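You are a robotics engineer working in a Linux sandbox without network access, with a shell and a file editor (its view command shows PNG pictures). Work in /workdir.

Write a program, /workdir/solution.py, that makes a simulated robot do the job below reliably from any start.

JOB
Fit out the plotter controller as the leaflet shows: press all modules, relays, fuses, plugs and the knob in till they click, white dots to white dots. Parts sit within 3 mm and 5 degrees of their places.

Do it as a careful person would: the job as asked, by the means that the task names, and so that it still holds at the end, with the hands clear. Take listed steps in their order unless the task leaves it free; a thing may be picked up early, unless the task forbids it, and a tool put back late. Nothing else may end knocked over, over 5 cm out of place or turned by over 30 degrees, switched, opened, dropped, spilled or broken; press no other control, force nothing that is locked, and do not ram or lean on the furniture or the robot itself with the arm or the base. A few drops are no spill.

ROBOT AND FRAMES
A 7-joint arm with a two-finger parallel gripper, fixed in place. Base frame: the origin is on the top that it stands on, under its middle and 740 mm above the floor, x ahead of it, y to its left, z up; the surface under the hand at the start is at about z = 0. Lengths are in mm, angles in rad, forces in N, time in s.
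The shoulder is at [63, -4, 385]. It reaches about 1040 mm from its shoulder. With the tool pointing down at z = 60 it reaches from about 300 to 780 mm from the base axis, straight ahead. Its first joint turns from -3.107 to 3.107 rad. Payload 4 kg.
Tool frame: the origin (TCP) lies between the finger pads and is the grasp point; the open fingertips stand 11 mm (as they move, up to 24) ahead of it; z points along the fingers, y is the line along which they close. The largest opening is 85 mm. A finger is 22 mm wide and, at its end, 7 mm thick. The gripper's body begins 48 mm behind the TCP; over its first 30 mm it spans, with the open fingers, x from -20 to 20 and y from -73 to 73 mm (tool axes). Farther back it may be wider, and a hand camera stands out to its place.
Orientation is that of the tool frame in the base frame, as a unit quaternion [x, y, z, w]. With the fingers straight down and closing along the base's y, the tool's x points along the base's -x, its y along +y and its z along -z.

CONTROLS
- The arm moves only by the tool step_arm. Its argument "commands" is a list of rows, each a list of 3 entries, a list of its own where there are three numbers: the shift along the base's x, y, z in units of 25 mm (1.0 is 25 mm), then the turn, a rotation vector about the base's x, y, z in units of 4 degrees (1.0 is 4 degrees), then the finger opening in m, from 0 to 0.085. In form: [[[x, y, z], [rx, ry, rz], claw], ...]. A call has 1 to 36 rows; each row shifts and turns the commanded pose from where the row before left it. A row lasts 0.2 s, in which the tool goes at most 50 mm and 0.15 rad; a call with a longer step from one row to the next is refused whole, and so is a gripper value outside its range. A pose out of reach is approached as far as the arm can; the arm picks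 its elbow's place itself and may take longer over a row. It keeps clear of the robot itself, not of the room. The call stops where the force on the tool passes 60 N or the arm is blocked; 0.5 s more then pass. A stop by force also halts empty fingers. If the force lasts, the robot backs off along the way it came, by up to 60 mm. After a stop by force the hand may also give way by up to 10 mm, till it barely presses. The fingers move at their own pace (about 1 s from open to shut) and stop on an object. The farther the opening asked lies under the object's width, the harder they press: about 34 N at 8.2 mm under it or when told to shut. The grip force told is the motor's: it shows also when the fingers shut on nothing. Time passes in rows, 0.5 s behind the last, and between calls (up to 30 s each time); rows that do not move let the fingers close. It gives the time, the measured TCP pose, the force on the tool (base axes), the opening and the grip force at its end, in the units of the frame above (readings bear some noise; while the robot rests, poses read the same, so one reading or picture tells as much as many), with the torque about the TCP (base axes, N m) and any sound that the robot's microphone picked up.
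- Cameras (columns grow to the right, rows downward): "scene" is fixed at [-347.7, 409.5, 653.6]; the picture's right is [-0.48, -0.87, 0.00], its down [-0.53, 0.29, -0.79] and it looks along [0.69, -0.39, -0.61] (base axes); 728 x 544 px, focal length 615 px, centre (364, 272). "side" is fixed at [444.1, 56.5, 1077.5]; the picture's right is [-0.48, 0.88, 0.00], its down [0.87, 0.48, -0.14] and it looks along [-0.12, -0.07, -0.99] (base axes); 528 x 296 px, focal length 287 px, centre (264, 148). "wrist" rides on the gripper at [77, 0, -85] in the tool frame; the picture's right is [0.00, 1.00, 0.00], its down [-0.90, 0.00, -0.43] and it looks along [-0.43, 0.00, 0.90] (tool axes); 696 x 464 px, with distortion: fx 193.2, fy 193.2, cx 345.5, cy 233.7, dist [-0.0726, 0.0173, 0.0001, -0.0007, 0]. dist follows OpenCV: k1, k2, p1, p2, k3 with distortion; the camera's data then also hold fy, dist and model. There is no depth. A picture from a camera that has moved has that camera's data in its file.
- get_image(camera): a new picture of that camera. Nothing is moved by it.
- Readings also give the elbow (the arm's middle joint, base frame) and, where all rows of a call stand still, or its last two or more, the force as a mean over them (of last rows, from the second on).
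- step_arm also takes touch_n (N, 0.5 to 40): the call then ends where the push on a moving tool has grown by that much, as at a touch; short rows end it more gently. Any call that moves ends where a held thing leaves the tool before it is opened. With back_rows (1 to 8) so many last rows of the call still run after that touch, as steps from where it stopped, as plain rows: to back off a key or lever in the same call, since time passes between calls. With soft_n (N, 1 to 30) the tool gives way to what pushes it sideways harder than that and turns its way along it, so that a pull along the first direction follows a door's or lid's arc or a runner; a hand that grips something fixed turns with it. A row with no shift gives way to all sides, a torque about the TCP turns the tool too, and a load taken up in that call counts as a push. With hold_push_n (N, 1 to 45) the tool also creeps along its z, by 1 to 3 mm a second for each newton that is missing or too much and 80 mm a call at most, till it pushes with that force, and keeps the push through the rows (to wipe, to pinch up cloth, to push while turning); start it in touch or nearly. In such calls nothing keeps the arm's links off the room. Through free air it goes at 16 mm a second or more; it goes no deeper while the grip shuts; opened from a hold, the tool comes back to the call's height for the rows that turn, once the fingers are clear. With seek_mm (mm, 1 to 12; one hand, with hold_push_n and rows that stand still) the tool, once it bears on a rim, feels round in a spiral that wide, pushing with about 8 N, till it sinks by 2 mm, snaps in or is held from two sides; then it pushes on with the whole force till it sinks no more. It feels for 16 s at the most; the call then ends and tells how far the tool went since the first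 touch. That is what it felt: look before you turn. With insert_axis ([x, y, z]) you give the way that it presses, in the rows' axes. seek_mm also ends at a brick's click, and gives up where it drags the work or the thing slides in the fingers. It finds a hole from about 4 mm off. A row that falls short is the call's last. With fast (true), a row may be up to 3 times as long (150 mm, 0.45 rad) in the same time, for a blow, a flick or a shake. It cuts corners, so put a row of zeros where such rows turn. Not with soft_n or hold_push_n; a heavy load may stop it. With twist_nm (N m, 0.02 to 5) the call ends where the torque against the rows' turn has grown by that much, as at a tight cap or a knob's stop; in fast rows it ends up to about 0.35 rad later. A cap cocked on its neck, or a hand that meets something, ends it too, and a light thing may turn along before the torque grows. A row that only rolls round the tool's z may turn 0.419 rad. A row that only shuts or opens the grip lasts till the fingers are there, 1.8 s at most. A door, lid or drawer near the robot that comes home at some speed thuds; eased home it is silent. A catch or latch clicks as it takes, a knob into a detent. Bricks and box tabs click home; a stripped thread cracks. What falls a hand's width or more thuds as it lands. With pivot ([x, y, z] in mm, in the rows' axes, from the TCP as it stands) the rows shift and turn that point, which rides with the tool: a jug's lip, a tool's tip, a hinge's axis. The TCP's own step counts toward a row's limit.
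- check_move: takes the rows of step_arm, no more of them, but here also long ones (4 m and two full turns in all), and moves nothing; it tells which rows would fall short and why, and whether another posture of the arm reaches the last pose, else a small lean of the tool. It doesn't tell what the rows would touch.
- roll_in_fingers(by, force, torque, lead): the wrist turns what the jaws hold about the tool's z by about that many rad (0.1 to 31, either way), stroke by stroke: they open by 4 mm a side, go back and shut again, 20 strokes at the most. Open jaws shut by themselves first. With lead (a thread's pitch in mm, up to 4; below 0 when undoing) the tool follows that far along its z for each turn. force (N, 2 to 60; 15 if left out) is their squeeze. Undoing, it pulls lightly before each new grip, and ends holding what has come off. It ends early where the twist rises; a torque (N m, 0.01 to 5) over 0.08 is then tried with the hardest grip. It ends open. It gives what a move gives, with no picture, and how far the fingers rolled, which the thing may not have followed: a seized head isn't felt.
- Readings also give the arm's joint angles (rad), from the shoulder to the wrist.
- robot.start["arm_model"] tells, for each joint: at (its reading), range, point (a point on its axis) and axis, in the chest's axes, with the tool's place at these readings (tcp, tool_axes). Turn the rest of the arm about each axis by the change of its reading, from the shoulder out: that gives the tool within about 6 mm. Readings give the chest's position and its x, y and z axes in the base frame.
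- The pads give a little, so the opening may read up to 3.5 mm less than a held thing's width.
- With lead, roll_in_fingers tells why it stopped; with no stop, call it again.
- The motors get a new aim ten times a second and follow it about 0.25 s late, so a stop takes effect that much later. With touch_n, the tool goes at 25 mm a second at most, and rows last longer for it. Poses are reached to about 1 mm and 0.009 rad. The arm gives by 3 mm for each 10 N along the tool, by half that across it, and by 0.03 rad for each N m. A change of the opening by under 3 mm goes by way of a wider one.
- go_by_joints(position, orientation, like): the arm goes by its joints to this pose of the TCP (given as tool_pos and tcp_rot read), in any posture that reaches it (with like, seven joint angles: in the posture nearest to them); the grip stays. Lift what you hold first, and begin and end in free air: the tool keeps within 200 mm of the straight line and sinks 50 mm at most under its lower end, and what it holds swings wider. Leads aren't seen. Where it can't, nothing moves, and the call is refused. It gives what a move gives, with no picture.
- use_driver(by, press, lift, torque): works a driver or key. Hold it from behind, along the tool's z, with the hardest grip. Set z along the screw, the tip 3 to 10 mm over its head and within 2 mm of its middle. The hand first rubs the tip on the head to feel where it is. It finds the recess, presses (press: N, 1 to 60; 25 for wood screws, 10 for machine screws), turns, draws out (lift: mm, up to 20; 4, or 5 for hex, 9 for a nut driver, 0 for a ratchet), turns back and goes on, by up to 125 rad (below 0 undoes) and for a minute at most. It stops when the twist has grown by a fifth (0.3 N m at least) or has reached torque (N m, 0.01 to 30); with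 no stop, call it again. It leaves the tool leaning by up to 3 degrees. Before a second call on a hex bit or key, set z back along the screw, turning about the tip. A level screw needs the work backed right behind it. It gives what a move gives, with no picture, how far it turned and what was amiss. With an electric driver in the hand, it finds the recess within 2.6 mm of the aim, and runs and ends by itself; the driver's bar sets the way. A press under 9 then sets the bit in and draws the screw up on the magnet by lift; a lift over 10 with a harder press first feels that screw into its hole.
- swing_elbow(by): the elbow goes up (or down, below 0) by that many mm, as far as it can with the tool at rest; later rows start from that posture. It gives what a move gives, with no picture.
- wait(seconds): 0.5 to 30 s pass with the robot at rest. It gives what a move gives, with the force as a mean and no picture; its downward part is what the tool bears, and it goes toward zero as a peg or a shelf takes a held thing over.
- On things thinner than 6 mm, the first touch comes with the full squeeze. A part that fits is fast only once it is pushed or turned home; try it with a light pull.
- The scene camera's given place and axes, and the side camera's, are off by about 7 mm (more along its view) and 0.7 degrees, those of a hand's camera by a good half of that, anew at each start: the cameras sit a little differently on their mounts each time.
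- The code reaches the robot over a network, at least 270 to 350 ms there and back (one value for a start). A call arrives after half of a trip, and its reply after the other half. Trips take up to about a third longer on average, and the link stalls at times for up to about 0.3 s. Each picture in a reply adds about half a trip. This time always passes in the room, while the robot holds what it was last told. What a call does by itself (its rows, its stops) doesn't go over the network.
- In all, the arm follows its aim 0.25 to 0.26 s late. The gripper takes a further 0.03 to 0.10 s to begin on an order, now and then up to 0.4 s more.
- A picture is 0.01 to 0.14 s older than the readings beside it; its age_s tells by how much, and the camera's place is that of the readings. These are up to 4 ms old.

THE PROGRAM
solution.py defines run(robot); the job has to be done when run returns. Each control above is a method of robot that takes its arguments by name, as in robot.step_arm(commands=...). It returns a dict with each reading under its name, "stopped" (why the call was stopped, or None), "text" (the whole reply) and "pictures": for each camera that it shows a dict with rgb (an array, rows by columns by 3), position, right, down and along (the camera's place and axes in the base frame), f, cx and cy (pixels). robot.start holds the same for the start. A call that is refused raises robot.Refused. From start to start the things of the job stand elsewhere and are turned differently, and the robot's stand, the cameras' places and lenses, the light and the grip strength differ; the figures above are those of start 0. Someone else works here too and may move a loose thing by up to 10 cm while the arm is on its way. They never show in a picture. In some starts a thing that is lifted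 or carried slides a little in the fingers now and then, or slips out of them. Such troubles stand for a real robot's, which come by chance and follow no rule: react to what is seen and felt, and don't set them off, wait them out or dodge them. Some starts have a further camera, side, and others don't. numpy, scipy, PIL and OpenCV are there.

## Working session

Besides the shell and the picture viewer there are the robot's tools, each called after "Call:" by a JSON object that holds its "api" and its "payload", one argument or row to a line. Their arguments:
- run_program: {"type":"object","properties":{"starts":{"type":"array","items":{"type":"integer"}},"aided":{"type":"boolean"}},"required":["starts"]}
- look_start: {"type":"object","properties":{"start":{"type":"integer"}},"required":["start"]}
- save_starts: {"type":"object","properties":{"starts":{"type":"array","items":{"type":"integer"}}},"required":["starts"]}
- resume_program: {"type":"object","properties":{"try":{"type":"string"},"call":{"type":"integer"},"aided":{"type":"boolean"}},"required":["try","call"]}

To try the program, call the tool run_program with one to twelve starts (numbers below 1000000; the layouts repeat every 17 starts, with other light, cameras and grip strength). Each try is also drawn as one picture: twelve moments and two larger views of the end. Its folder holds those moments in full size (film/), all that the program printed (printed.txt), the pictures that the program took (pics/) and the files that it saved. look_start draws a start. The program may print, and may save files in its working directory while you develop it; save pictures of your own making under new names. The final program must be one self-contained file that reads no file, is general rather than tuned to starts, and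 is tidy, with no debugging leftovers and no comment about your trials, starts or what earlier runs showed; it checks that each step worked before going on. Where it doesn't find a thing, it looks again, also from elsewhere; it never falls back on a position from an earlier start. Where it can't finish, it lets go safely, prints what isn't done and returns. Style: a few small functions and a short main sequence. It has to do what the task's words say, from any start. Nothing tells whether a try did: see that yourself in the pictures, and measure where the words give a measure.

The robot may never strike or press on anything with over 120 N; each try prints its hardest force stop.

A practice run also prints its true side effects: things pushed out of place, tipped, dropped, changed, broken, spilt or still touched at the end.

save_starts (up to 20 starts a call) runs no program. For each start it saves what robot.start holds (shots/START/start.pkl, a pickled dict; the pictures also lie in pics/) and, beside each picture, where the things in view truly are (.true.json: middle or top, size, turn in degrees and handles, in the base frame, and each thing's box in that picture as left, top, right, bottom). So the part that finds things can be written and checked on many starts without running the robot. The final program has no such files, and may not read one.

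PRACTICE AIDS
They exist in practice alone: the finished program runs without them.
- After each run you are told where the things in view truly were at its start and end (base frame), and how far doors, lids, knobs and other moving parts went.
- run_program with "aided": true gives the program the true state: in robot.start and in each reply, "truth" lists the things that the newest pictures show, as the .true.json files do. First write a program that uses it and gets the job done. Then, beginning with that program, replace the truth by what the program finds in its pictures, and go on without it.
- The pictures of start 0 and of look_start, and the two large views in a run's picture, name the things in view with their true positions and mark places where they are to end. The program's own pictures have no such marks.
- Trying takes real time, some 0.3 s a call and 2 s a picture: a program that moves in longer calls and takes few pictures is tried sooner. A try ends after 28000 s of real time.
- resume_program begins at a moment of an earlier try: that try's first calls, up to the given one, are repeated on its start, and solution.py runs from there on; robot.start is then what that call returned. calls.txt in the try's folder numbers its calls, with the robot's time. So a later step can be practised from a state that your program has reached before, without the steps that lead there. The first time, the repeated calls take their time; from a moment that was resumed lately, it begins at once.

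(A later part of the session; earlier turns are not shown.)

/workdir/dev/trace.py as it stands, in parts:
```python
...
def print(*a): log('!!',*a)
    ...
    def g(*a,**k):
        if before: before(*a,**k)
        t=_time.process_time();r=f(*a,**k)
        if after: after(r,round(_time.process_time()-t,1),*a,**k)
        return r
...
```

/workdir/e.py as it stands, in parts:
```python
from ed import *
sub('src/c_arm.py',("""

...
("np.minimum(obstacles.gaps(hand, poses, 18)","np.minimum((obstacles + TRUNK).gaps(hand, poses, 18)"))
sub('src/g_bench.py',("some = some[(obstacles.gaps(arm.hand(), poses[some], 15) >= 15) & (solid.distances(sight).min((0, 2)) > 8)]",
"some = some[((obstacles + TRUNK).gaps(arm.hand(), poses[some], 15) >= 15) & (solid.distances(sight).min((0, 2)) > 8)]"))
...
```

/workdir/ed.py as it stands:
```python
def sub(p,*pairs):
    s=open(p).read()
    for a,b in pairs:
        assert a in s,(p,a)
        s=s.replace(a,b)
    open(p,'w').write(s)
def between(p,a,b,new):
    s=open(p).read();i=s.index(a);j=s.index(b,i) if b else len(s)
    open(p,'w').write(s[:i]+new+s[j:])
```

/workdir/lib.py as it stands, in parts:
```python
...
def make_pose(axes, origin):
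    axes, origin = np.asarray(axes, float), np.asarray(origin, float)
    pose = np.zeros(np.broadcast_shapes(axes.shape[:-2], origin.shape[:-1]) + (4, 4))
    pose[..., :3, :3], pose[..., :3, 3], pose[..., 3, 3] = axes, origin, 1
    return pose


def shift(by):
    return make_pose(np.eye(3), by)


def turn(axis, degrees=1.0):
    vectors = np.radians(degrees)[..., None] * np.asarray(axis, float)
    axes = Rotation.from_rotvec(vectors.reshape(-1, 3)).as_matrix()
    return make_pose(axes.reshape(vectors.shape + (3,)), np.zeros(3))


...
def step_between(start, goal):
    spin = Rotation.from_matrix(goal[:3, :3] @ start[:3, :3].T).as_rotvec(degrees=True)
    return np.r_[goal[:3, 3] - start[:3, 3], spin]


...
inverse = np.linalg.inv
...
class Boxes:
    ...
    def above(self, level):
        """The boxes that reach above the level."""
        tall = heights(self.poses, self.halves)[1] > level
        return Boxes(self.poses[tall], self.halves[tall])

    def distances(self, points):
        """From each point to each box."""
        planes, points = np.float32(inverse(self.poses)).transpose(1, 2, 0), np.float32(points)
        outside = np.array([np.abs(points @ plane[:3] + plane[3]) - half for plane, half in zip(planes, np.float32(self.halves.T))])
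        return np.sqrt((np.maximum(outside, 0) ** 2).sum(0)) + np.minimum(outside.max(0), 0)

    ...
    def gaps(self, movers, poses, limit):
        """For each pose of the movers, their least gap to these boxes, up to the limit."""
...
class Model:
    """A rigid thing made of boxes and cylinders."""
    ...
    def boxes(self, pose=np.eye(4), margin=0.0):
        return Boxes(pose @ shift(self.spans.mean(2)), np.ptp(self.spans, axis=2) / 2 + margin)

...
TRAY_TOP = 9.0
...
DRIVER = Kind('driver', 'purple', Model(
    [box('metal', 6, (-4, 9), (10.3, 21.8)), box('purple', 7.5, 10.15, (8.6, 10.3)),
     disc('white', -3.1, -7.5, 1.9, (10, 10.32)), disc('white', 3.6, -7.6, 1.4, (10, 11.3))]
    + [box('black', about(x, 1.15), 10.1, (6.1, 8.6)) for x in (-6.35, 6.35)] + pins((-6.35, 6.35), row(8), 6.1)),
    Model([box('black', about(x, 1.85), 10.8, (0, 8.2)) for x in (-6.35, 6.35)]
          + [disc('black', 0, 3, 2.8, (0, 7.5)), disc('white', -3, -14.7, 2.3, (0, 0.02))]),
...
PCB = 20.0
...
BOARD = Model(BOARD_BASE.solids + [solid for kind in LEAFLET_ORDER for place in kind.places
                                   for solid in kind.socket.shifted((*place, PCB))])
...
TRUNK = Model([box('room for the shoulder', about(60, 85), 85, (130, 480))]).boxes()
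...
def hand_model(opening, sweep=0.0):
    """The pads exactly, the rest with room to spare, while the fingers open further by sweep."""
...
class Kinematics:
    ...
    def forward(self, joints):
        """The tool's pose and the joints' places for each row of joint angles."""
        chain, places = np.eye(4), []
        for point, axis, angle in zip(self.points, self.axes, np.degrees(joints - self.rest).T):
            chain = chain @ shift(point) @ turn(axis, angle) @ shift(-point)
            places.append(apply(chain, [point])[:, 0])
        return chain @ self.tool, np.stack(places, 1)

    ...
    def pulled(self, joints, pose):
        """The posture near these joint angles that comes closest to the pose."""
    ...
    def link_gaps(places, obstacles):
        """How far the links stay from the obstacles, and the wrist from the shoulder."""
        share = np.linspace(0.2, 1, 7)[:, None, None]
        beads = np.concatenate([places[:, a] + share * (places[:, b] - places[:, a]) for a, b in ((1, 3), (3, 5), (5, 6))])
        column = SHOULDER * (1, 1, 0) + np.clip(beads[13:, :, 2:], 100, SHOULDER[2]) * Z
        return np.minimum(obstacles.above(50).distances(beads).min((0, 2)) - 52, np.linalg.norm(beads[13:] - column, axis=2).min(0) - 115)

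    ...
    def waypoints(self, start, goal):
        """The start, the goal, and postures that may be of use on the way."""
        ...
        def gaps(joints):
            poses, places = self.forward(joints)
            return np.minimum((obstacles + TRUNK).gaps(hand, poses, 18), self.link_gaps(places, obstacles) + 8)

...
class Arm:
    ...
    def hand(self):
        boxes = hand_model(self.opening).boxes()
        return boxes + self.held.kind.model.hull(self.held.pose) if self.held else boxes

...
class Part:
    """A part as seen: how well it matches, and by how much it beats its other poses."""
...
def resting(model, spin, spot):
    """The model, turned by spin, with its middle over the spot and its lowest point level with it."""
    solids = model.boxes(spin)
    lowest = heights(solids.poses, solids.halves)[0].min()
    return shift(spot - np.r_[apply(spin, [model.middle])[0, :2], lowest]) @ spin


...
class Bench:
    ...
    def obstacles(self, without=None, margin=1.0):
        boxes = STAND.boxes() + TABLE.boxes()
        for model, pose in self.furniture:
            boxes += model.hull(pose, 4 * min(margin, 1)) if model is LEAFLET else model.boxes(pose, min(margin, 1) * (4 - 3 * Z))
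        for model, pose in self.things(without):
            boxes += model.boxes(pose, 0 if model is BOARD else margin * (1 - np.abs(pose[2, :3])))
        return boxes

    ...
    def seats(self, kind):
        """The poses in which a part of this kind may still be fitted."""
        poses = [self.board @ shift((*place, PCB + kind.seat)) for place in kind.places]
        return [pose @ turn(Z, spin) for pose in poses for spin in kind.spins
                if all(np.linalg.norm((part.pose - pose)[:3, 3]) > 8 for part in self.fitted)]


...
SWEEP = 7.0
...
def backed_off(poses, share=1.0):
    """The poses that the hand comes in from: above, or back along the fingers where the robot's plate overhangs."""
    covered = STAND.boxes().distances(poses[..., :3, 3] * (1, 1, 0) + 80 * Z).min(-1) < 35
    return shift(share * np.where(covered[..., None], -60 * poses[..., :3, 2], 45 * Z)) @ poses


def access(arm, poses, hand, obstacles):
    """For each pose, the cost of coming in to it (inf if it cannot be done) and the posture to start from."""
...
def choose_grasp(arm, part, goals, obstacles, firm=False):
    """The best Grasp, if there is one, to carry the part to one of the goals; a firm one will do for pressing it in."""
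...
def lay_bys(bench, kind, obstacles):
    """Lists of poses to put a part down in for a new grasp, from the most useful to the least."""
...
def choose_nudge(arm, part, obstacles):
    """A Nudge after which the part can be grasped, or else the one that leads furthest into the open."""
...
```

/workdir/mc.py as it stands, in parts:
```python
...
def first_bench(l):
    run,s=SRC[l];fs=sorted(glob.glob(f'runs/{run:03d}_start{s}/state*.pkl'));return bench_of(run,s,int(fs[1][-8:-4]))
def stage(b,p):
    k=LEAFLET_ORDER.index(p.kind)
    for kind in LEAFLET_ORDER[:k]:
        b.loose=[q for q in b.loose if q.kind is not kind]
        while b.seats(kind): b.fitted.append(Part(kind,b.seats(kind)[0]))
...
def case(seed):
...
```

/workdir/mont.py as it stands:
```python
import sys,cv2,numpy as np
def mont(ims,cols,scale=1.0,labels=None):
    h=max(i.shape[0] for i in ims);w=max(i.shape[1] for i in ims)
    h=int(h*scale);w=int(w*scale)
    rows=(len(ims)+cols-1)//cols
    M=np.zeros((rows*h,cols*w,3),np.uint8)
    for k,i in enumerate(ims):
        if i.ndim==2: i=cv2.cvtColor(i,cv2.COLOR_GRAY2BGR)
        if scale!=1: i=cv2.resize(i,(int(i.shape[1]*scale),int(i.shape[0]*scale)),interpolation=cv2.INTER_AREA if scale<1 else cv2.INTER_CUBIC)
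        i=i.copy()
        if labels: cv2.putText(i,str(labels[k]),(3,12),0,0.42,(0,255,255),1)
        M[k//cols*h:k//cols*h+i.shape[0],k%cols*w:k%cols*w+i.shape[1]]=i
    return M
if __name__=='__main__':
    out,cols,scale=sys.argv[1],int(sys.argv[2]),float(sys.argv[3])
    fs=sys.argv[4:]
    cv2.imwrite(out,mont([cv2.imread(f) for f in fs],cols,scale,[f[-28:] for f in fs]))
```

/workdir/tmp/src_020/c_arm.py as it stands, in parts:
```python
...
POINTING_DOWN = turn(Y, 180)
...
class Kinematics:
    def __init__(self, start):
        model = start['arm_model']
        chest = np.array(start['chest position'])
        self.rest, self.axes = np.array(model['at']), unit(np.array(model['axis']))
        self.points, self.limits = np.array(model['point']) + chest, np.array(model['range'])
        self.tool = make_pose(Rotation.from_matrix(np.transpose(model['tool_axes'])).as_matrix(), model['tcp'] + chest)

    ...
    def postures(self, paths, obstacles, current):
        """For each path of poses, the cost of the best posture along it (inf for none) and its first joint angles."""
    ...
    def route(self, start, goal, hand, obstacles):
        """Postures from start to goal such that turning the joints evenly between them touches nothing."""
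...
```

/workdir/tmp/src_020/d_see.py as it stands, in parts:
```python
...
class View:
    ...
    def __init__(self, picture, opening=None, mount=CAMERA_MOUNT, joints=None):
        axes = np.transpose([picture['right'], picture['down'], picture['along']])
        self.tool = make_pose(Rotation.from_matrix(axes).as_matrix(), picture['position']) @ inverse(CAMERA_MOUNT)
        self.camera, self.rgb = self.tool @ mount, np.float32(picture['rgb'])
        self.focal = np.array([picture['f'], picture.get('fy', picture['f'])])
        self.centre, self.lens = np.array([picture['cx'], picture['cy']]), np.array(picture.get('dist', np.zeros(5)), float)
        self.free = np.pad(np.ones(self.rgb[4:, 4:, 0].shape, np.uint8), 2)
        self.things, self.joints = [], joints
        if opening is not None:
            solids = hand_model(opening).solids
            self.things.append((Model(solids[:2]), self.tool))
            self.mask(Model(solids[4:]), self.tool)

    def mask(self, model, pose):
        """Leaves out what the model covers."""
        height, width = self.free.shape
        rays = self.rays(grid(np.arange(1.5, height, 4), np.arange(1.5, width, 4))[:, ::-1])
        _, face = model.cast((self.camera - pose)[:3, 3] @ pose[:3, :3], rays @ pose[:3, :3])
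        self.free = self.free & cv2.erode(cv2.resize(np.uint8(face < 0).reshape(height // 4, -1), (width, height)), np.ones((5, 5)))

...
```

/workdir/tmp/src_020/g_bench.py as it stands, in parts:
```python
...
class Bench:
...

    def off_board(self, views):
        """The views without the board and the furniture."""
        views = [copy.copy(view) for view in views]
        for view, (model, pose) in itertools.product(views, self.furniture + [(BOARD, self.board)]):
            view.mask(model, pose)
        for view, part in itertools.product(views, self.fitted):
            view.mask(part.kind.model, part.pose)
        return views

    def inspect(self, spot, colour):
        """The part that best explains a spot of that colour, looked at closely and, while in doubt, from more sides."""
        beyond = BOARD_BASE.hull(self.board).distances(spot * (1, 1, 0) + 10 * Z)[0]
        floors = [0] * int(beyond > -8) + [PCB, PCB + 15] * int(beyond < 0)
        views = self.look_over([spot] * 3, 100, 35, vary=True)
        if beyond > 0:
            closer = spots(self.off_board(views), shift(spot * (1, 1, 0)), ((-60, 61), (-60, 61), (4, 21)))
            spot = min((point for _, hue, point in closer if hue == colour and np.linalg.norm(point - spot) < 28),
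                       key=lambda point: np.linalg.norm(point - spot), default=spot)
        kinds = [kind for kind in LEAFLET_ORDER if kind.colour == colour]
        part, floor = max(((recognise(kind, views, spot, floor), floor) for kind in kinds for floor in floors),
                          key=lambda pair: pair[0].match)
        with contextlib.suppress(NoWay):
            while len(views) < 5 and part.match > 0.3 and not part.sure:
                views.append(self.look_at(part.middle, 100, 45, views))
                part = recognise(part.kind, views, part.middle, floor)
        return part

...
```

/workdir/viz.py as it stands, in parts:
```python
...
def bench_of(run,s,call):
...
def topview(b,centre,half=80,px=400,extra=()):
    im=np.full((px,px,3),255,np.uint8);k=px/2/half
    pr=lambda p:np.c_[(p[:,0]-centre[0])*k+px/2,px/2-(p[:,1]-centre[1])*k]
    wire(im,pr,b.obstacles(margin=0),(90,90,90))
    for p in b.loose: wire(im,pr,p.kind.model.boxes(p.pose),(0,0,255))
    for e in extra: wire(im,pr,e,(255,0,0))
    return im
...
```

```bash
cd /workdir && cat dev/hooks.py dev/trace.py; cat ed.py; ls runs | tail -15; df -h . | tail -1
```

```text
import pickle as _pk, time as _time, traceback as _tb
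np.set_printoptions(precision=2, suppress=True, linewidth=200)
_T0=_time.time()
def log(*a):
    with open('log.txt','a') as f: f.write(' '.join(map(str,a))+'\n')
class Spy:
    """wraps the robot: logs calls, saves pictures"""
    def __init__(s,robot):
        s.r=robot;s.start=robot.start;s.Refused=robot.Refused;s.n=0;s.k=0;s.last=robot.start;s.tag='';s.truth=robot.start.get('truth',[])
        globals()['SPY']=s
    def __getattr__(s,name):
        def call(**kw):
            s.k+=1
            try: r=getattr(s.r,name)(**kw)
            except s.Refused as e:
                log(f'    #{s.k}',name,'REFUSED',e,{k:np.round(v,2) for k,v in kw.items() if k!='commands'});raise
            s.truth=r.get('truth',s.truth)
            if name=='get_image':
                d=dict(r);d['state']={k:v for k,v in s.last.items() if k not in('pictures','truth','arm_model')};d['tag']=s.tag;d['call']=s.k
                d['pictures']={c:{k:v for k,v in p.items() if k!='rgb'} for c,p in r['pictures'].items()}
                _pk.dump(d,open(f'shot{s.n:03d}.pkl','wb'));log(f'    #{s.k} shot {s.n}',s.tag);s.n+=1
            elif 'tool_pos' in r:
                s.last=r
                extra=[l for l in r['text'].split('\n') if l.split(':')[0] not in('time','tool_pos','tcp_rot','ft_force','mean force','torque','grip_width','finger_force','joint angles','elbow','chest position','chest axes',"joints allow a turn about the tool's z of")]
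                o={k:v for k,v in kw.items() if k not in('commands','position','orientation','like')}
                dq=f"dq {np.abs(np.array(r['joint angles'])-kw['like']).max():.2f} q {np.array(r['joint angles'])}" if 'like' in kw else f"d {np.sum([c[0] for c in kw['commands']],0)*25} g{kw['commands'][-1][2]*1000:.1f}" if 'commands' in kw else ''
                log(f'    #{s.k}',name[:4],f"t{r['time']:.0f}/{_time.time()-_T0:.0f}",dq,o or '','->',r['tool_pos'],'F',r.get('mean force',r['ft_force']),'w',r['grip_width'],r['finger_force'],*extra)
            return r
        return call
def xyy(P): return np.r_[P[:2,3],heading(P[:3,0])]
import builtins as _bi
def print(*a): log('!!',*a)
def _wrap(owner,name,before=None,after=None):
    f=getattr(owner,name) if owner else globals()[name]
    def g(*a,**k):
        if before: before(*a,**k)
        t=_time.process_time();r=f(*a,**k)
        if after: after(r,round(_time.process_time()-t,1),*a,**k)
        return r
    setattr(owner,name,g) if owner else globals().__setitem__(name,g)
def _tag(t): SPY.tag=t;log('>>',t)
def _true(p):
    T=[t for t in SPY.truth if 'size' in t and 'centre' in t and max(t['size'])<60]
    if not T: return ''
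    t=min(T,key=lambda t:np.linalg.norm(t['centre']-p));return f"TRUE {t['name']} {t['centre']} {t['yaw']} {t['tilt']}" if np.linalg.norm(t['centre']-p)<40 else 'TRUE none'
def _desc(p): return f"{p.kind.name} {p.middle.round(1)} yaw {heading(p.pose[:3,0]):.1f} up {p.pose[2,:3]} m {p.match:.2f} lead {p.lead:.1f}"
def _state(b):
    _pk.dump(dict(board=b.board,trays=b.trays,frame=b.frame,furniture=[p for _,p in b.furniture],mount=b.arm.mount,gains=b.arm.gains,held=b.arm.held and (LEAFLET_ORDER.index(b.arm.held.kind),b.arm.held.pose),
      **{k:[(LEAFLET_ORDER.index(p.kind),p.pose) for p in getattr(b,k)] for k in('loose','fitted')}),open(f'state{SPY.k:04d}.pkl','wb'))
_wrap(Bench,'explore',lambda s:_tag('explore'),lambda r,t,s:(log('board',xyy(s.board),'mount',step_between(CAMERA_MOUNT,s.arm.mount),'frame',xyy(s.frame),s.arm.gains,t),_state(s)))
_wrap(Bench,'search_table',lambda s,c:_tag('survey'),lambda r,t,s,*a:_state(s))
_wrap(Bench,'search_board',lambda s,c:_tag('boardsearch'))
_wrap(Bench,'inspect',lambda s,p,c:_tag(f'inspect {c} {p.round()}'))
_wrap(None,'recognise',None,lambda r,t,k,v,*a:log('  rec',len(v),_desc(r),t,_true(r.middle)))
_wrap(None,'fit_marks',None,lambda r,t,v,b,*a,**k:log('  marks',len(r[2]),step_between(b,r[0])[[0,1,5]]))
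_wrap(None,'choose_grasp',None,lambda r,t,a,p,g,o,firm=False:log('  grasp',firm,len(g),r and (f'{r.width:.1f}',r.hold[:3,2],apply(r.hold,[tip_reach(r.width)*Z])[0]),t))
_wrap(Fitter,'advance',lambda s,p:(_state(s.bench),log('==',_desc(p))))
_wrap(Fitter,'pick_up',lambda s,p,g:_tag('pick '+p.kind.name),lambda r,t,s,p,g:(_state(s.bench),log('  held',s.arm.held.middle)))
_wrap(Bench,'search_near',lambda s,c,p:_tag(f'near {p}'))
_wrap(Fitter,'slide',lambda s,p:_tag('drag'))
_wrap(None,'choose_nudge',None,lambda r,t,*a:log('  drag',(apply(r.starts[0],[24*Z])[0]-a[1].middle*(1,1,0)).round(),r.stroke,'lean',lean_of(r.starts[0,2,2]).round(),t))
_wrap(Fitter,'confirm',None,lambda r,t,s,p,q:log('  confirm',(r-q)[:2,3]))
_wrap(Fitter,'put_down',lambda s,g:_tag('put'))
_wrap(Fitter,'press_in',lambda s:_tag('press '+s.arm.held.kind.name),lambda r,t,s:log('++ fitted',s.bench.fitted[-1].kind.name))
def _inhand(r,t,s,*a):
    assert _time.time()-_T0<4200,'dev time limit'
    if s.held and SPY.truth:
        P=s.pose@s.held.pose;m=apply(P,[s.held.kind.model.middle])[0];t=min([t for t in SPY.truth if 'size' in t and 'centre' in t] or [dict(centre=0*X,size=[99],tilt=0)],key=lambda t:np.linalg.norm(t['centre']-m)+99*(max(t['size'])>60));d=(t['centre']-m)@s.pose[:3,:3]
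        dt=t['tilt']-np.degrees(np.arccos(np.clip(P[2,2],-1,1)))
        if 1.3<np.linalg.norm(d)<22 or abs(dt)>3 and np.linalg.norm(d)<22: log('      SLID',d.round(1),round(dt))
_wrap(Arm,'read',None,_inhand)
_run=run
def run(robot):
    try: _run(Spy(robot))
    except Exception: log('CRASH',_tb.format_exc());raise
    finally: log('cpu',round(_time.process_time()),'real',round(_time.time()-_T0))
def sub(p,*pairs):
    s=open(p).read()
    for a,b in pairs:
        assert a in s,(p,a)
        s=s.replace(a,b)
    open(p,'w').write(s)
def between(p,a,b,new):
    s=open(p).read();i=s.index(a);j=s.index(b,i) if b else len(s)
    open(p,'w').write(s[:i]+new+s[j:])
019_start34
019_start38
019_start8
020_start12
020_start13
020_start22
020_start27
020_start28
020_start35
020_start41
020_start43
020_start46
020_start49
020_start64
020_start9
/dev/vda        252G  5.8G   76G   8% /
```

```bash
cd /workdir && python3 - <<'E'
from ed import *
sub('src/d_see.py',("""        self.things, self.joints = [], joints
        if opening is not None:
""","""        self.things, self.joints, self.opening = [], joints, opening
        if opening is not None:
"""))
between('src/g_bench.py','    def off_board(self, views):','    def inspect(','''    def off_board(self, views):
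        """The views without the fingers, the furniture, the board and what is fitted to it."""
        views, fixed = [copy.copy(view) for view in views], [(part.kind.model, part.pose) for part in self.fitted]
        for view in views:
            fingers = Model(hand_model(view.opening).solids[:4])
            for model, pose in self.furniture + fixed + [(BOARD, self.board), (fingers, view.tool)]:
                view.mask(model, pose)
        return views

''')
E
sh mt.sh 12 11
```

```text
MOCK: out of reach [-0.01  4.94  0.26  0.45  0.   -0.  ]
MOCK: out of reach [-0.    1.73  0.16  0.16  0.   -0.  ]
MOCK: out of reach [-0.01  5.48  0.07  0.5   0.   -0.  ]
12 robot time 1250 cpu 179 
start 12 fitted 16
MOCK: out of reach [-6.02  7.18 -0.64  0.69  0.58 -0.  ]
MOCK: out of reach [-8.78 -7.06  0.5  -0.65  0.8  -0.  ]
MOCK: out of reach [-7.88 -6.33  0.64 -0.58  0.72 -0.  ]
MOCK: out of reach [-7.87 -6.33  0.64 -0.58  0.72 -0.  ]
MOCK: out of reach [-7.47 -6.   -0.24 -0.55  0.68 -0.  ]
MOCK: out of reach [-7.47 -6.   -0.24 -0.55  0.68 -0.  ]
11 robot time 1080 cpu 184 
start 11 fitted 15
      8 !! the place is out of reach
      1 !! Not fitted: 1 x driver
```

```bash
cd /workdir && grep -n -v "^    #" tmp/mock11/log.txt | sed -n 1,400p | grep -n -A40 -m1 "== driver" | cut -c1-220; grep -n -B12 -A6 -m2 "out of reach" tmp/mock11/log.txt | cut -c1-260
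```

```text
100:380:== driver [476.  354.   10.9] yaw 159.1 up [ 0.  0. -1.] m 0.94 lead 5.2
101-381:  grasp True 4 None 1.5
102-382:  grasp False 24 None 0.0
103-383:  grasp False 37 ('20.3', array([-0.5 ,  0.  ,  0.87]), array([ 3.8 ,  0.  , 14.07])) 0.8
104-384:>> pick driver
105-390:  confirm [ 0.15 -0.05]
106-394:      SLID [ 3.1 -0.   5. ] 0
107-396:  held [-4.89  0.   23.12]
108-397:>> put
109-405:== driver [ 77.8 485.6   7.5] yaw -150.0 up [ 0.99  0.   -0.14] m 1.00 lead 9.0
110-406:  grasp True 4 None 0.1
111-407:  grasp False 24 ('13.0', array([-0.61,  0.  , -0.79]), array([ 5.61,  2.5 , 13.51])) 0.9
112-408:>> pick driver
113-410:!! the place is out of reach
114-412:== driver [298.  462.   19.9] yaw 129.8 up [0. 0. 1.] m 0.92 lead 26.6
115-413:  grasp True 4 ('12.0', array([-0., -0., -1.]), array([-0.  ,  2.5 , 11.85])) 0.1
116-414:>> pick driver
117-419:  confirm [0.03 0.03]
118-423:      SLID [0.  0.  5.9] 0
119-425:  held [-2.51  0.   25.1 ]
120-426:>> press driver
121-429:  marks 21 [0.01 0.04 0.04]
122-434:++ fitted driver
123-435:== driver [237.  494.   19.9] yaw -107.8 up [0. 0. 1.] m 0.95 lead 28.0
124-436:  grasp True 3 ('12.0', array([-0., -0., -1.]), array([-0.  ,  2.5 , 11.85])) 0.0
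125-437:>> pick driver
126-442:  confirm [-0.07 -0.02]
127-446:      SLID [0.1 0.  5.9] 0
128-448:  held [-2.4  0.  25.1]
129-449:>> press driver
130-453:  marks 20 [-0.02 -0.04  0.02]
131-458:++ fitted driver
132-459:== driver [403.  517.   19.9] yaw 76.9 up [0. 0. 1.] m 0.90 lead 26.9
133-460:  grasp True 2 ('12.0', array([-0., -0., -1.]), array([-0.  ,  2.5 , 11.85])) 0.0
134-461:>> pick driver
135-466:  confirm [ 0.06 -0.01]
136-470:      SLID [0.1 0.1 5.9] 0
137-472:  held [-2.53  0.   25.1 ]
138-473:>> press driver
139-477:  marks 17 [ 0.03  0.06 -0.  ]
140-480:      SLID [-10.   -3.9  12. ] 0
398-    #290 go_b t631/135 dq 0.00 q [ 1.2   1.1  -0.03  1.18  0.21  1.33  1.69]  -> [276.1, 426.5, 97.0] F [0.0, 0.0, 0.0] w 19.3 34.0 
399-    #291 go_b t633/135 dq 0.00 q [ 1.2   1.21 -0.01  0.99 -0.15  1.55  2.12]  -> [183.5, 459.9, 96.3] F [0.0, 0.0, 0.0] w 19.3 34.0 
400-    #292 go_b t636/135 dq 0.00 q [ 1.19  1.4   0.    0.84 -0.52  1.67  2.63]  -> [91.0, 493.3, 70.5] F [0.0, 0.0, 0.0] w 19.3 34.0 
401-    #293 step t638/135 d [ -0.02  -0.03 -36.95] g0.0 {'touch_n': 6} -> [91.0, 493.2, 33.6] F [0.0, 0.0, 0.0] w 19.3 34.0 
402-    #294 step t641/135 d [  0.   0. -14.] g0.0 {'touch_n': 2.5} -> [91.0, 493.2, 25.4] F [0.0, 0.0, 0.0] w 19.3 34.0 
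403-    #295 step t642/135 d [0. 0. 0.] g25.8  -> [91.0, 493.2, 25.4] F [0.0, 0.0, 0.0] w 25.8 0.0 
404-    #296 step t644/135 d [ 0.  0. 45.] g25.8  -> [91.0, 493.2, 70.4] F [0.0, 0.0, 0.0] w 25.8 0.0 
405-== driver [ 77.8 485.6   7.5] yaw -150.0 up [ 0.99  0.   -0.14] m 1.00 lead 9.0
406-  grasp True 4 None 0.1
407-  grasp False 24 ('13.0', array([-0.61,  0.  , -0.79]), array([ 5.61,  2.5 , 13.51])) 0.9
408->> pick driver
409-    #297 step t645/136 d [0. 0. 0.] g20.5  -> [91.0, 493.2, 70.4] F [0.0, 0.0, 0.0] w 20.5 0.0 
410:!! the place is out of reach
411-    #298 step t647/140 d [ 0.  0. 45.] g20.5  -> [91.0, 493.2, 115.4] F [0.0, 0.0, 0.0] w 20.5 0.0 
412-== driver [298.  462.   19.9] yaw 129.8 up [0. 0. 1.] m 0.92 lead 26.6
413-  grasp True 4 ('12.0', array([-0., -0., -1.]), array([-0.  ,  2.5 , 11.85])) 0.1
414->> pick driver
415-    #299 step t649/140 d [0. 0. 0.] g19.5  -> [91.0, 493.2, 115.4] F [0.0, 0.0, 0.0] w 19.5 0.0 
416-    #300 go_b t653/140 dq 0.00 q [ 1.09  0.89 -0.    1.6   0.    0.65  2.74]  -> [296.1, 460.4, 90.0] F [0.0, 0.0, 0.0] w 19.5 0.0 
--
477-  marks 17 [ 0.03  0.06 -0.  ]
478-    #339 step t734/143 d [ -0.04   0.07 -35.9 ] g0.0 {'touch_n': 8} -> [332.6, 223.9, 67.2] F [0.0, 0.0, 0.0] w 11.0 34.0 
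479-    #340 step t737/143 d [  0.    0.  -18.1] g0.0 {'touch_n': 20} -> [332.6, 223.9, 58.1] F [0.0, 0.0, 0.0] w 11.0 34.0 heard: snap
480-      SLID [-10.   -3.9  12. ] 0
481-    #341 step t738/143 d [0. 0. 0.] g17.5  -> [332.6, 223.9, 58.1] F [0.0, 0.0, 0.0] w 17.5 0.0 
482-    #342 step t740/143 d [ 0.  0. 45.] g17.5  -> [332.6, 223.9, 103.1] F [0.0, 0.0, 0.0] w 17.5 0.0 
483-++ fitted driver
484-== driver [ 77.8 485.6   7.5] yaw -150.0 up [ 0.99  0.   -0.14] m 1.00 lead 9.0
485-  grasp True 1 None 0.1
486-  grasp False 24 ('13.0', array([-0.61,  0.  , -0.79]), array([ 5.61,  2.5 , 13.51])) 0.9
487->> pick driver
488-    #343 step t741/144 d [0. 0. 0.] g20.5  -> [332.6, 223.9, 103.1] F [0.0, 0.0, 0.0] w 20.5 0.0 
489:!! the place is out of reach
490-    #344 step t743/147 d [ 0.  0. 45.] g20.5  -> [332.6, 223.9, 148.1] F [0.0, 0.0, 0.0] w 20.5 0.0 
491-== driver [ 77.8 485.6   7.5] yaw -150.0 up [ 0.99  0.   -0.14] m 1.00 lead 9.0
492-  grasp True 1 None 0.1
493-  grasp False 24 ('13.0', array([-0.61,  0.  , -0.79]), array([ 5.61,  2.5 , 13.51])) 0.9
494->> pick driver
495-    #345 step t744/148 d [0. 0. 0.] g20.5  -> [332.6, 223.9, 148.1] F [0.0, 0.0, 0.0] w 20.5 0.0 
```

```bash
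cd /workdir && cat viz.py; ls tmp/mock11 | grep state | tail -30 | tr '\n' ' '; cat t11.py | head -40; grep -n "^board" tmp/mock11/log.txt
```

```text
from lib import *
import geo,pickle,glob,time,sys
from mont import mont
np.set_printoptions(precision=2,suppress=True,linewidth=170)
def bgr(v): return np.ascontiguousarray(np.clip(v.rgb if hasattr(v,'rgb') else v,0,255).astype(np.uint8)[...,::-1])
def wire(im,project,boxes,col=(0,0,255),scale=1):
    C=grid((-1,1),(-1,1),(-1,1))
    for P,h in zip(boxes.poses,boxes.halves):
        c=apply(P,C*h)
        for i in range(8):
            for b in (1,2,4):
                if not i&b:
                    px=project(c[i]+np.linspace(0,1,12)[:,None]*(c[i|b]-c[i]))
                    cv2.polylines(im,[np.int32(np.clip((px+.5)*scale-.5,-5000,5000)*16)],False,col,1,cv2.LINE_AA,4)
    return im
def xyy(P): return np.r_[P[:2,3],heading(P[:3,0])]
def load_run(run,s):
    """list of dicts with picture (rgb), state, tag, truth"""
    d=f'/workdir/runs/{run:03d}_start{s}'
    fs=sorted(glob.glob(d+'/shot*.pkl'));ps=[p for p in sorted(glob.glob(d+'/pics/*_wrist.png'),key=lambda p:int(p.split('/')[-1].split('_')[0])) if not p.split('/')[-1].startswith('000_')]
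    out=[]
    for i,f in enumerate(fs):
        r=pickle.load(open(f,'rb'));p=r['pictures'].get('wrist')
        if p is None: continue
        if 'rgb' not in p: r['png']=ps[len(out)]
        r['pic']=p;out.append(r)
    return out
def view_of(r,mount=CAMERA_MOUNT):
    p=dict(r['pic'])
    if 'rgb' not in p: p['rgb']=cv2.imread(r['png'])[...,::-1]
    return View(p,r['state']['grip_width'] if 'state' in r else 85,mount)
class _R:
    def __init__(s,start): s.start=start
def bench_of(run,s,call):
    import types
    fs=sorted(glob.glob(f'/workdir/runs/{run:03d}_start{s}/state*.pkl'));f=[f for f in fs if int(f[-8:-4])<=call][-1];S=pickle.load(open(f,'rb'))
    arm=Arm(_R(pickle.load(open(f'/workdir/shots/{s%17}/start.pkl','rb'))));b=Bench(arm)
    b.board,b.trays,b.frame=S['board'],S['trays'],S['frame'];b.furniture=list(zip((LEAFLET,LEAFLET_STAND,BIN,WALLS),S['furniture']))
    arm.mount,arm.gains=S['mount'],S['gains'];b.unseen=TABLE.boxes(shift(30*Z))
    b.loose,b.fitted=([Part(LEAFLET_ORDER[k],p) for k,p in S[n]] for n in('loose','fitted'))
    if S['held']: arm.held=Part(LEAFLET_ORDER[S['held'][0]],S['held'][1])
    return b
def topview(b,centre,half=80,px=400,extra=()):
    im=np.full((px,px,3),255,np.uint8);k=px/2/half
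    pr=lambda p:np.c_[(p[:,0]-centre[0])*k+px/2,px/2-(p[:,1]-centre[1])*k]
    wire(im,pr,b.obstacles(margin=0),(90,90,90))
    for p in b.loose: wire(im,pr,p.kind.model.boxes(p.pose),(0,0,255))
    for e in extra: wire(im,pr,e,(255,0,0))
    return im
def world_bench(s):
    B,T,L,N,parts=pickle.load(open(f'/workdir/tmp/world{s}.pkl','rb'))
    b=Bench(Arm(_R(pickle.load(open(f'/workdir/shots/{s}/start.pkl','rb')))));b.board,b.trays=B,T;b.frame=L@shift(apply(inverse(L),[N[:3,3]])[0]*X)
    b.furniture=[(LEAFLET,L@LEAFLET_LEAN),(LEAFLET_STAND,L),(BIN,N),(WALLS,make_pose(L[:3,:3],N[:3,3]))];b.unseen=TABLE.boxes(shift(30*Z))
    b.loose=[Part(LEAFLET_ORDER[k],p) for k,p in parts];return b
state0320.pkl state0327.pkl state0335.pkl state0342.pkl state0344.pkl state0345.pkl state0346.pkl state0347.pkl state0348.pkl state0349.pkl state0350.pkl state0358.pkl state0363.pkl state0373.pkl state0381.pkl state0390.pkl state0395.pkl state0404.pkl state0412.pkl state0420.pkl state0427.pkl state0436.pkl state0443.pkl state0451.pkl state0459.pkl state0469.pkl state0475.pkl state0483.pkl state0489.pkl state0497.pkl from mc import *
for seed in eval(sys.argv[1]):
    rng=np.random.default_rng(seed);np.random.seed(seed)
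    b=bench_of(19,12,99999);p=[p for p in b.loose if p.kind is DRIVER][0];ob=b.obstacles(p,0)
    while True:
        q=np.array([rng.uniform(835,870),rng.uniform(-260,-110),0]);yaw=rng.uniform(0,360)
        P=resting(p.kind.model,turn(Z,yaw)@turn(Y,98),q)
        if ob.above(.5).gaps(p.kind.model.boxes(),P[None],3)[0]>-2: break
    p.pose=P;t=time.time();print(seed,q.round(),round(yaw),solve(b,p,rng),round(time.time()-t),flush=True)
26:board [329.99 210.99   6.  ] mount [ 0.06  4.1   3.75 -0.13 -0.08 -0.16] frame [492.8  620.66 -90.  ] [1. 1. 1.] 31.6
```

```bash
cd /workdir && cat mc2.py; cat t10.py
```

```text
"""dropped part in any rest at a random place: does the chain end in a fit?"""
from mc import *
def chain(b,p):
    out=[];mg=itertools.cycle((1,.3,.1))
    for i in range(8):
        ob=b.obstacles(p)
        if choose_grasp(b.arm,p,b.seats(p.kind),ob,True): return True,out
        for j,goals in enumerate(lay_bys(b,p.kind,ob)):
            goals=[pose for pose in goals if np.linalg.norm(step_between(p.pose, pose)) > 40]
            if g:=choose_grasp(b.arm,p,goals,ob):
                c,_=access(b.arm,np.array(goals)@g.hold,hand_model(g.width,SWEEP).boxes(),ob);p.pose=goals[c.argmin()]
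                out.append(f'{j}:w{g.width:.0f}{p.pose[2,:3].round().astype(int)}');break
        else:
            try: nd=choose_nudge(b.arm,p,b.obstacles(p,next(mg)));out.append('nudge');p.pose=nd.outcome.pose
            except NoWay:
                out.append('NOWAY')
                if out[-3:]==['NOWAY']*3: break
    return False,out
for seed in eval(sys.argv[1]):
    rng=np.random.default_rng(seed);np.random.seed(seed);b=first_bench(seed%17);p=b.loose[rng.integers(len(b.loose))];stage(b,p);ob=b.obstacles(p,0)
    rest=p.kind.rests[rng.integers(len(p.kind.rests))]
    for _ in range(200):
        q=(p.middle+rng.uniform()*(b.board[:3,3]-p.middle)+rng.normal(size=3)*30)*(1,1,0);z=rng.choice([0,TRAY_TOP,PCB])
        P=resting(p.kind.model,turn(Z,rng.uniform(0,360))@turn(X,rest[0])@turn(Y,rest[1]),q+z*Z)
        if ob.above(z+.5).gaps(p.kind.model.boxes(),P[None],3)[0]>0 and ob.distances(q+(z-1)*Z).min()<0: break
    p.pose=P;m=p.middle;t=time.time();ok,o=chain(b,p)
    print('ok ' if ok else 'BAD',seed,p.kind.name,rest,m.round(),*o,round(time.time()-t),flush=True)
from mc import *
rng=np.random.default_rng(0)
for s,kind in((27,PROCESSOR),(12,DRIVER)):
    b=bench_of(19,s,99999);p=[p for p in b.loose if p.kind is kind][0];print(p.middle,solve(b,p,rng),flush=True)
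for l in range(17):
    for i in range(len(first_bench(l).loose)):
        b=first_bench(l);p=b.loose[i];stage(b,p);m=p.middle;up=p.pose[2,:3];ok,o=solve(b,p,rng)
        if len(o)>1 or not ok: print(l,p.kind.name,m.round(),up.round(1),ok,o,flush=True)
```

```bash
cd /workdir && cat mc.py; mkdir -p runs/900_start11 && cp tmp/mock11/state0342.pkl runs/900_start11/ && cat > t12.py <<'E'
from viz import *
b=bench_of(900,11,99999);arm=b.arm;K=arm.kinematics
p=[p for p in b.loose if p.kind is DRIVER][0];ob=b.obstacles(p)
arm.joints=np.array([1.09,0.89,0,1.6,0,0.65,2.74]);arm.pose=K.forward(arm.joints[None])[0][0];arm.opening=20.5
goals=next(lay_bys(b,p.kind,ob));g=choose_grasp(arm,p,goals,ob)
tool=p.pose@g.hold
print(tool)
c,q=access(arm,tool[None],hand_model(g.width,SWEEP).boxes(),ob);print(c,q)
goal=K.pulled(q[0],backed_off(tool));print(goal,step_between(K.forward(goal[None])[0][0],backed_off(tool)))
O=b.obstacles()+b.unseen
nodes=K.waypoints(arm.joints,goal);P,pl=K.forward(nodes)
print(np.c_[(O+TRUNK).gaps(arm.hand(),P,18),K.link_gaps(pl,O)+8,P[:,:3,3],nodes])
cv2.imwrite('tmp/a.png',topview(b,p.middle,400,800,[hand_model(20).boxes(backed_off(tool))]))
E
python3 t12.py
```

```text
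"""Monte Carlo: a part moved by someone; can the planner get at it?"""
from viz import *
SRC={0:(19,34),1:(16,1),2:(19,19),3:(19,20),4:(19,38),5:(19,22),6:(19,23),7:(16,7),8:(19,8),9:(14,9),10:(19,27),11:(19,28),12:(19,12),13:(16,13),14:(19,14),15:(16,15),16:(19,16)}
def first_bench(l):
    run,s=SRC[l];fs=sorted(glob.glob(f'runs/{run:03d}_start{s}/state*.pkl'));return bench_of(run,s,int(fs[1][-8:-4]))
def stage(b,p):
    k=LEAFLET_ORDER.index(p.kind)
    for kind in LEAFLET_ORDER[:k]:
        b.loose=[q for q in b.loose if q.kind is not kind]
        while b.seats(kind): b.fitted.append(Part(kind,b.seats(kind)[0]))
def solve(b,p,rng,n=7):
    out=[];sb=0
    for i in range(n):
        ob=b.obstacles(p)
        if choose_grasp(b.arm,p,b.seats(p.kind),ob,True): return True,out+['fit']
        for goals in lay_bys(b,p.kind,ob):
            if choose_grasp(b.arm,p,goals,ob): return True,out+['move']
        try: nd=choose_nudge(b.arm,p,b.obstacles(p,.3**sb))
        except NoWay:
            sb+=1;out.append('NOWAY')
            if sb>2: return False,out
            continue
        out.append(tuple(nd.stroke[:2].round().astype(int).tolist()));p.pose=nd.outcome.pose
    return False,out
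def case(seed):
    rng=np.random.default_rng(seed);np.random.seed(seed);l=seed%17;b=first_bench(l)
    p=b.loose[rng.integers(len(b.loose))];ob=b.obstacles(p,0)
    for _ in range(100):
        a=rng.uniform(0,6.283);q=p.middle*(1,1,0)+rng.uniform(40,100)*np.array([np.cos(a),np.sin(a),0])
        f=apply(inverse(b.frame),[q])[0]
        if f[1]<-530: continue
        for z in (0,TRAY_TOP):
            P=resting(p.kind.model,make_pose(p.pose[:3,:3],0*X),q+z*Z)
            if ob.above(z+.5).gaps(p.kind.model.hull(),P[None],3)[0]>2 and ob.distances(q+(z-1)*Z).min()<0:
                p.pose=P;stage(b,p);return b,p,rng
    return None,None,None
if __name__=='__main__':
  for seed in eval(sys.argv[1]):
    b,p,rng=case(seed)
    if b is None: continue
    m=p.middle;t=time.time();ok,o=solve(b,p,rng)
    print('ok ' if ok else 'BAD',seed,seed%17,p.kind.name,m.round(),apply(inverse(b.frame),[m])[0,:2].round(),o,round(time.time()-t),flush=True)
[[  0.43   0.5    0.75  55.42]
 [  0.25  -0.87   0.44 475.52]
 [  0.87  -0.    -0.49  24.56]
 [  0.     0.     0.     1.  ]]
[2.05] [[ 2.77  1.48  0.87  1.86  0.3   0.35 -2.21]]
[ 2.78  1.46  0.88  1.89  0.3   0.35 -2.2 ] [-0. -0. -0.  0.  0.  0.]
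[[ 18.    94.07 298.53 460.15  90.15   1.09   0.89   0.     1.6    0.     0.65   2.74]
 [ 18.    32.48  55.42 475.52  69.56   2.78   1.46   0.88   1.89   0.3    0.35  -2.2 ]
 [ 18.    98.47 298.53 460.15 130.15   1.09   0.82  -0.     1.59   0.     0.73   2.74]
 [ 18.    99.8  298.53 460.15 200.15   1.09   0.7   -0.     1.54   0.     0.9    2.74]
 [ 18.    89.83 298.53 460.15 350.15   1.09   0.54  -0.     1.31   0.     1.29   2.74]
 [ 18.    99.9  298.46 460.02 180.15   1.09   0.73  -0.     1.56   0.     0.85   2.74]
 [ 18.    86.86 330.75 522.3   90.15   1.09   1.     0.     1.3   -0.     0.83   2.74]
 [ 18.    90.18 353.76 566.69 210.15   1.09   0.95   0.01   0.97  -0.01   1.21   2.74]
 [ 18.    77.33 243.31 353.61 210.15   1.08   0.48  -0.01   1.96   0.01   0.71   2.74]
 [ 18.    21.85 333.65 530.76 599.89   1.09   0.1    0.     1.5    0.     0.65   2.74]
 [ 18.    21.85 383.08 558.16 684.99   1.09   0.1    0.     1.5    0.3    0.35  -2.2 ]
 [ 18.    33.76  55.42 475.52 109.56   2.79   1.37   0.91   1.93   0.33   0.36  -2.16]
 [ 18.    36.79  55.42 475.52 179.56   2.81   1.2    0.98   1.98   0.4    0.42  -2.07]
 [ 18.    51.07  55.42 475.52 329.56   2.88   0.85   1.13   1.96   0.52   0.65  -1.87]
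 [ 18.    59.62 -12.42 436.36 113.88   2.92   1.32   0.85   1.89   0.29   0.55  -2.18]
 [ 18.     5.07  54.74 545.52  69.56   2.64   1.45   0.88   1.68   0.33   0.44  -2.13]
 [ 18.    -8.27  54.26 595.52 189.56   2.56   1.2    0.91   1.61   0.41   0.59  -1.94]
 [ 18.    21.68  81.98 354.   189.54   2.99   1.15   0.98   2.29   0.41   0.35  -2.23]
 [ 18.   -22.77  52.98 597.12 599.89   1.58   0.1    0.     1.5    0.     0.65   2.74]
 [ 18.   -22.78  83.79 644.5  684.99   1.58   0.1    0.     1.5    0.3    0.35  -2.2 ]
 [ 18.    93.8  433.66 359.15  90.15   0.76   0.89   0.     1.6    0.     0.65   2.74]
 [ 16.15 -27.21 408.77 323.22  69.56   1.94   1.46   0.88   1.89   0.3    0.35  -2.2 ]
 [ 18.    98.34 433.63 359.19 130.15   0.76   0.82  -0.     1.59   0.     0.73   2.74]
 [ 18.   104.91 433.59 359.23 200.15   0.76   0.7   -0.     1.54   0.     0.9    2.74]
 [ 18.   112.98 433.64 359.17 350.15   0.76   0.54  -0.     1.31   0.     1.29   2.74]
 [ 18.   103.23 433.49 359.12 180.15   0.76   0.73  -0.     1.56   0.     0.85   2.74]
 [ 18.    75.5  484.37 407.41  90.15   0.76   1.     0.     1.3   -0.     0.83   2.74]
 [ 18.    89.74 520.64 441.83 210.15   0.77   0.95   0.01   0.97  -0.01   1.21   2.74]
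 [ 18.   115.45 346.64 276.52 210.15   0.76   0.48  -0.01   1.96   0.01   0.71   2.74]
 [ 18.    35.66 489.92 414.41 599.89   0.76   0.1    0.     1.5    0.     0.65   2.74]
 [ 18.    35.66 545.54 424.44 684.99   0.76   0.1    0.     1.5    0.3    0.35  -2.2 ]
 [ 18.   -27.32 409.65 322.27 109.56   1.95   1.37   0.91   1.93   0.33   0.36  -2.16]
 [ 18.   -26.45 411.67 320.07 179.56   1.97   1.2    0.98   1.98   0.4    0.42  -2.07]
 [ 18.   -38.01 418.9  311.94 329.56   2.02   0.85   1.13   1.96   0.52   0.65  -1.87]
 [ 18.   -43.59 349.13 334.72 113.88   2.05   1.32   0.85   1.89   0.29   0.55  -2.18]
 [ 18.    -8.76 444.13 387.34  69.56   1.85   1.45   0.88   1.68   0.33   0.44  -2.13]
 [ 18.     4.27 469.15 432.71 189.56   1.79   1.2    0.91   1.61   0.41   0.59  -1.94]
 [ 18.   -46.64 350.54 203.37 189.54   2.1    1.15   0.98   2.29   0.41   0.35  -2.23]
 [ 18.    21.28 326.33 534.47 599.89   1.11   0.1    0.     1.5    0.     0.65   2.74]
 [ 18.    21.28 375.38 562.55 684.99   1.11   0.1    0.     1.5    0.3    0.35  -2.2 ]
 [ 18.    57.51 237.75 463.99 110.     1.48   0.89   0.22   1.57   0.09   0.81   1.56]
 [ 18.   -24.79 176.98 467.84 104.86   1.9    0.97   0.45   1.63   0.18   0.78   0.37]
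 [ 18.   -33.66 116.2  471.68  99.71   2.35   1.13   0.68   1.76   0.27   0.62  -0.87]]
```

View /workdir/tmp/a.png

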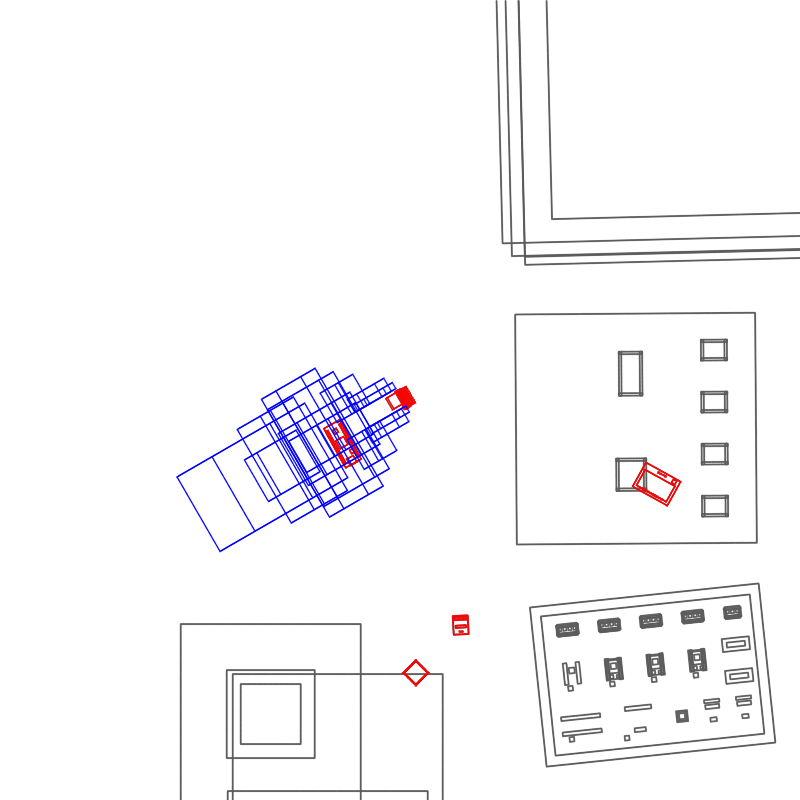

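```bash
cd /workdir && rm -r runs/900_start11 && python3 - <<'E'
from ed import *
sub('src/c_arm.py',("""        self.tool = make_pose(Rotation.from_matrix(np.transpose(model['tool_axes']))""","""        self.limits[0, 1] = 2.1  # The arm cannot get past the pole beside it.
        self.tool = make_pose(Rotation.from_matrix(np.transpose(model['tool_axes']))"""))
E
python3 build.py; cat > mc3.py <<'E'
"""chains with routing"""
from mc import *
def hover(b,tools,hand,ob):
    arm=b.arm;K=arm.kinematics
    c,q=access(arm,tools,hand.boxes(),ob)
    for best in np.argsort(c)[:min(4,np.isfinite(c).sum())]:
        goal=K.pulled(q[best],backed_off(tools[best]))
        try: K.route(arm.joints,goal,arm.hand(),b.obstacles()+b.unseen)
        except NoWay: print('   noroute',arm.joints,goal);continue
        arm.joints=goal;arm.pose=K.forward(goal[None])[0][0];return best
    raise NoWay
def carry(b,p,g,goals,ob):
    arm=b.arm;arm.held=None;arm.opening=g.width+7.5;H=hand_model(g.width,SWEEP)
    hover(b,p.pose@turn(Z,p.kind.spins)@g.hold,H,ob)
    arm.held=Part(p.kind,inverse(g.hold));arm.opening=g.width-1;b.loose.remove(p)
    try: p.pose=goals[hover(b,np.array(goals)@g.hold,H,ob)]
    finally: b.loose.append(p);arm.held=None
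def chain(b,p):
    out=[];mg=itertools.cycle((1,.3,.1))
    for i in range(8):
        ob=b.obstacles(p)
        try:
            if g:=choose_grasp(b.arm,p,b.seats(p.kind),ob,True): carry(b,p,g,b.seats(p.kind),ob);return True,out
            for j,goals in enumerate(lay_bys(b,p.kind,ob)):
                goals=[pose for pose in goals if np.linalg.norm(step_between(p.pose, pose)) > 40]
                if g:=choose_grasp(b.arm,p,goals,ob):
                    carry(b,p,g,goals,ob)
                    out.append(f'{j}:w{g.width:.0f}{p.pose[2,:3].round().astype(int)}');break
            else:
                o=b.obstacles(p,next(mg));nd=choose_nudge(b.arm,p,o);b.arm.opening=0;hover(b,nd.starts,hand_model(0),o);out.append('nudge');p.pose=nd.outcome.pose
        except NoWay:
            out.append('NOWAY')
            if out[-3:]==['NOWAY']*3: break
    return False,out
def home(b):
    K=b.arm.kinematics;T=shift(b.board[:3,3]+110*Z)@POINTING_DOWN
    c,q=K.postures(T[None,None],b.obstacles(),b.arm.joints);b.arm.joints=K.pulled(q[0],T);b.arm.pose=T
if sys.argv[1]=='layouts':
  for l in eval(sys.argv[2]):
    for i in range(len(first_bench(l).loose)):
        b=first_bench(l);p=b.loose[i];stage(b,p);home(b);m=p.middle;up=p.pose[2,:3];ok,o=chain(b,p)
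        if len(o)>1 or not ok or 'NOWAY' in o: print('ok ' if ok else 'BAD',l,p.kind.name,m.round(),up.round(1),*o,flush=True)
elif sys.argv[1]=='moved':
  for seed in eval(sys.argv[2]):
    b,p,rng=case(seed)
    if b is None: continue
    home(b);m=p.middle;t=time.time();ok,o=chain(b,p)
    print('ok ' if ok else 'BAD',seed,p.kind.name,m.round(),*o,round(time.time()-t),flush=True)
else:
  for seed in eval(sys.argv[2]):
    rng=np.random.default_rng(seed);np.random.seed(seed);b=first_bench(seed%17);p=b.loose[rng.integers(len(b.loose))];stage(b,p);ob=b.obstacles(p,0)
    rest=p.kind.rests[rng.integers(len(p.kind.rests))]
    for _ in range(200):
        q=(p.middle+rng.uniform()*(b.board[:3,3]-p.middle)+rng.normal(size=3)*30)*(1,1,0);z=rng.choice([0,TRAY_TOP,PCB])
        P=resting(p.kind.model,turn(Z,rng.uniform(0,360))@turn(X,rest[0])@turn(Y,rest[1]),q+z*Z)
        if ob.above(z+.5).gaps(p.kind.model.boxes(),P[None],3)[0]>0 and ob.distances(q+(z-1)*Z).min()<0: break
    p.pose=P;home(b);m=p.middle;t=time.time();ok,o=chain(b,p)
    print('ok ' if ok else 'BAD',seed,p.kind.name,rest,m.round(),*o,round(time.time()-t),flush=True)
E
export OMP_NUM_THREADS=1 OPENBLAS_NUM_THREADS=1
(timeout 560 python3 mc3.py layouts 'range(0,9)' > tmp/l1.txt 2>&1 &  timeout 560 python3 mc3.py layouts 'range(9,17)' > tmp/l2.txt 2>&1; wait); cat tmp/l1.txt tmp/l2.txt
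```

```text
ok  2 red fuse [381. 264.   7.] [-0.   0.9 -0.4] nudge 0:w19[0 1 0]
ok  2 yellow fuse [355.  76.  11.] [-0.  1.  0.] nudge 0:w19[0 1 0]
ok  3 red fuse [ 114. -170.   11.] [-0.  1.  0.] nudge 0:w19[0 1 0]
ok  4 red fuse [ 129. -397.    2.] [-0.  1.  0.] nudge 0:w19[0 1 0]
ok  4 motor plug [  81. -408.    6.] [0. 1. 0.] 1:w20[0 1 0] 0:w20[0 0 1]
ok  5 motor plug [ 267. -150.    6.] [0. 1. 0.] 1:w20[0 1 0] 0:w20[0 0 1]
ok  5 yellow fuse [186. -94.   2.] [0. 1. 0.] nudge 0:w19[0 1 0]
ok  8 driver [ 14. 476.   7.] [-1.  -0.  -0.1] 1:w13[-1  0  0] 0:w13[0 0 1]
ok  9 driver [399. 637.   7.] [-1.   0.  -0.1] 1:w20[-1  0  0] 0:w13[0 0 1]
ok  9 yellow fuse [184. 285.   2.] [0. 1. 0.] nudge 0:w19[0 1 0]
ok  9 red fuse [358. 154.  11.] [-0.  1.  0.] nudge 0:w19[0 1 0]
ok  11 driver [476. 355.  11.] [-0.  0. -1.] 1:w20[1 0 0] 0:w13[0 0 1]
ok  12 red fuse [ 321. -236.    2.] [0. 1. 0.] nudge 0:w19[0 1 0]
ok  12 driver [ 851. -234.    7.] [-1.   0.  -0.1] 1:w22[-1  0  0] 0:w13[0 0 1]
ok  13 driver [546. 758.  11.] [ 0. -0.  1.] nudge 0:w12[0 0 1]
ok  14 red fuse [532. 115.   2.] [-0.  1. -0.] nudge 0:w19[0 1 0]
ok  16 yellow fuse [ 491. -306.    2.] [-0.  1.  0.] nudge 0:w19[0 1 0]
```

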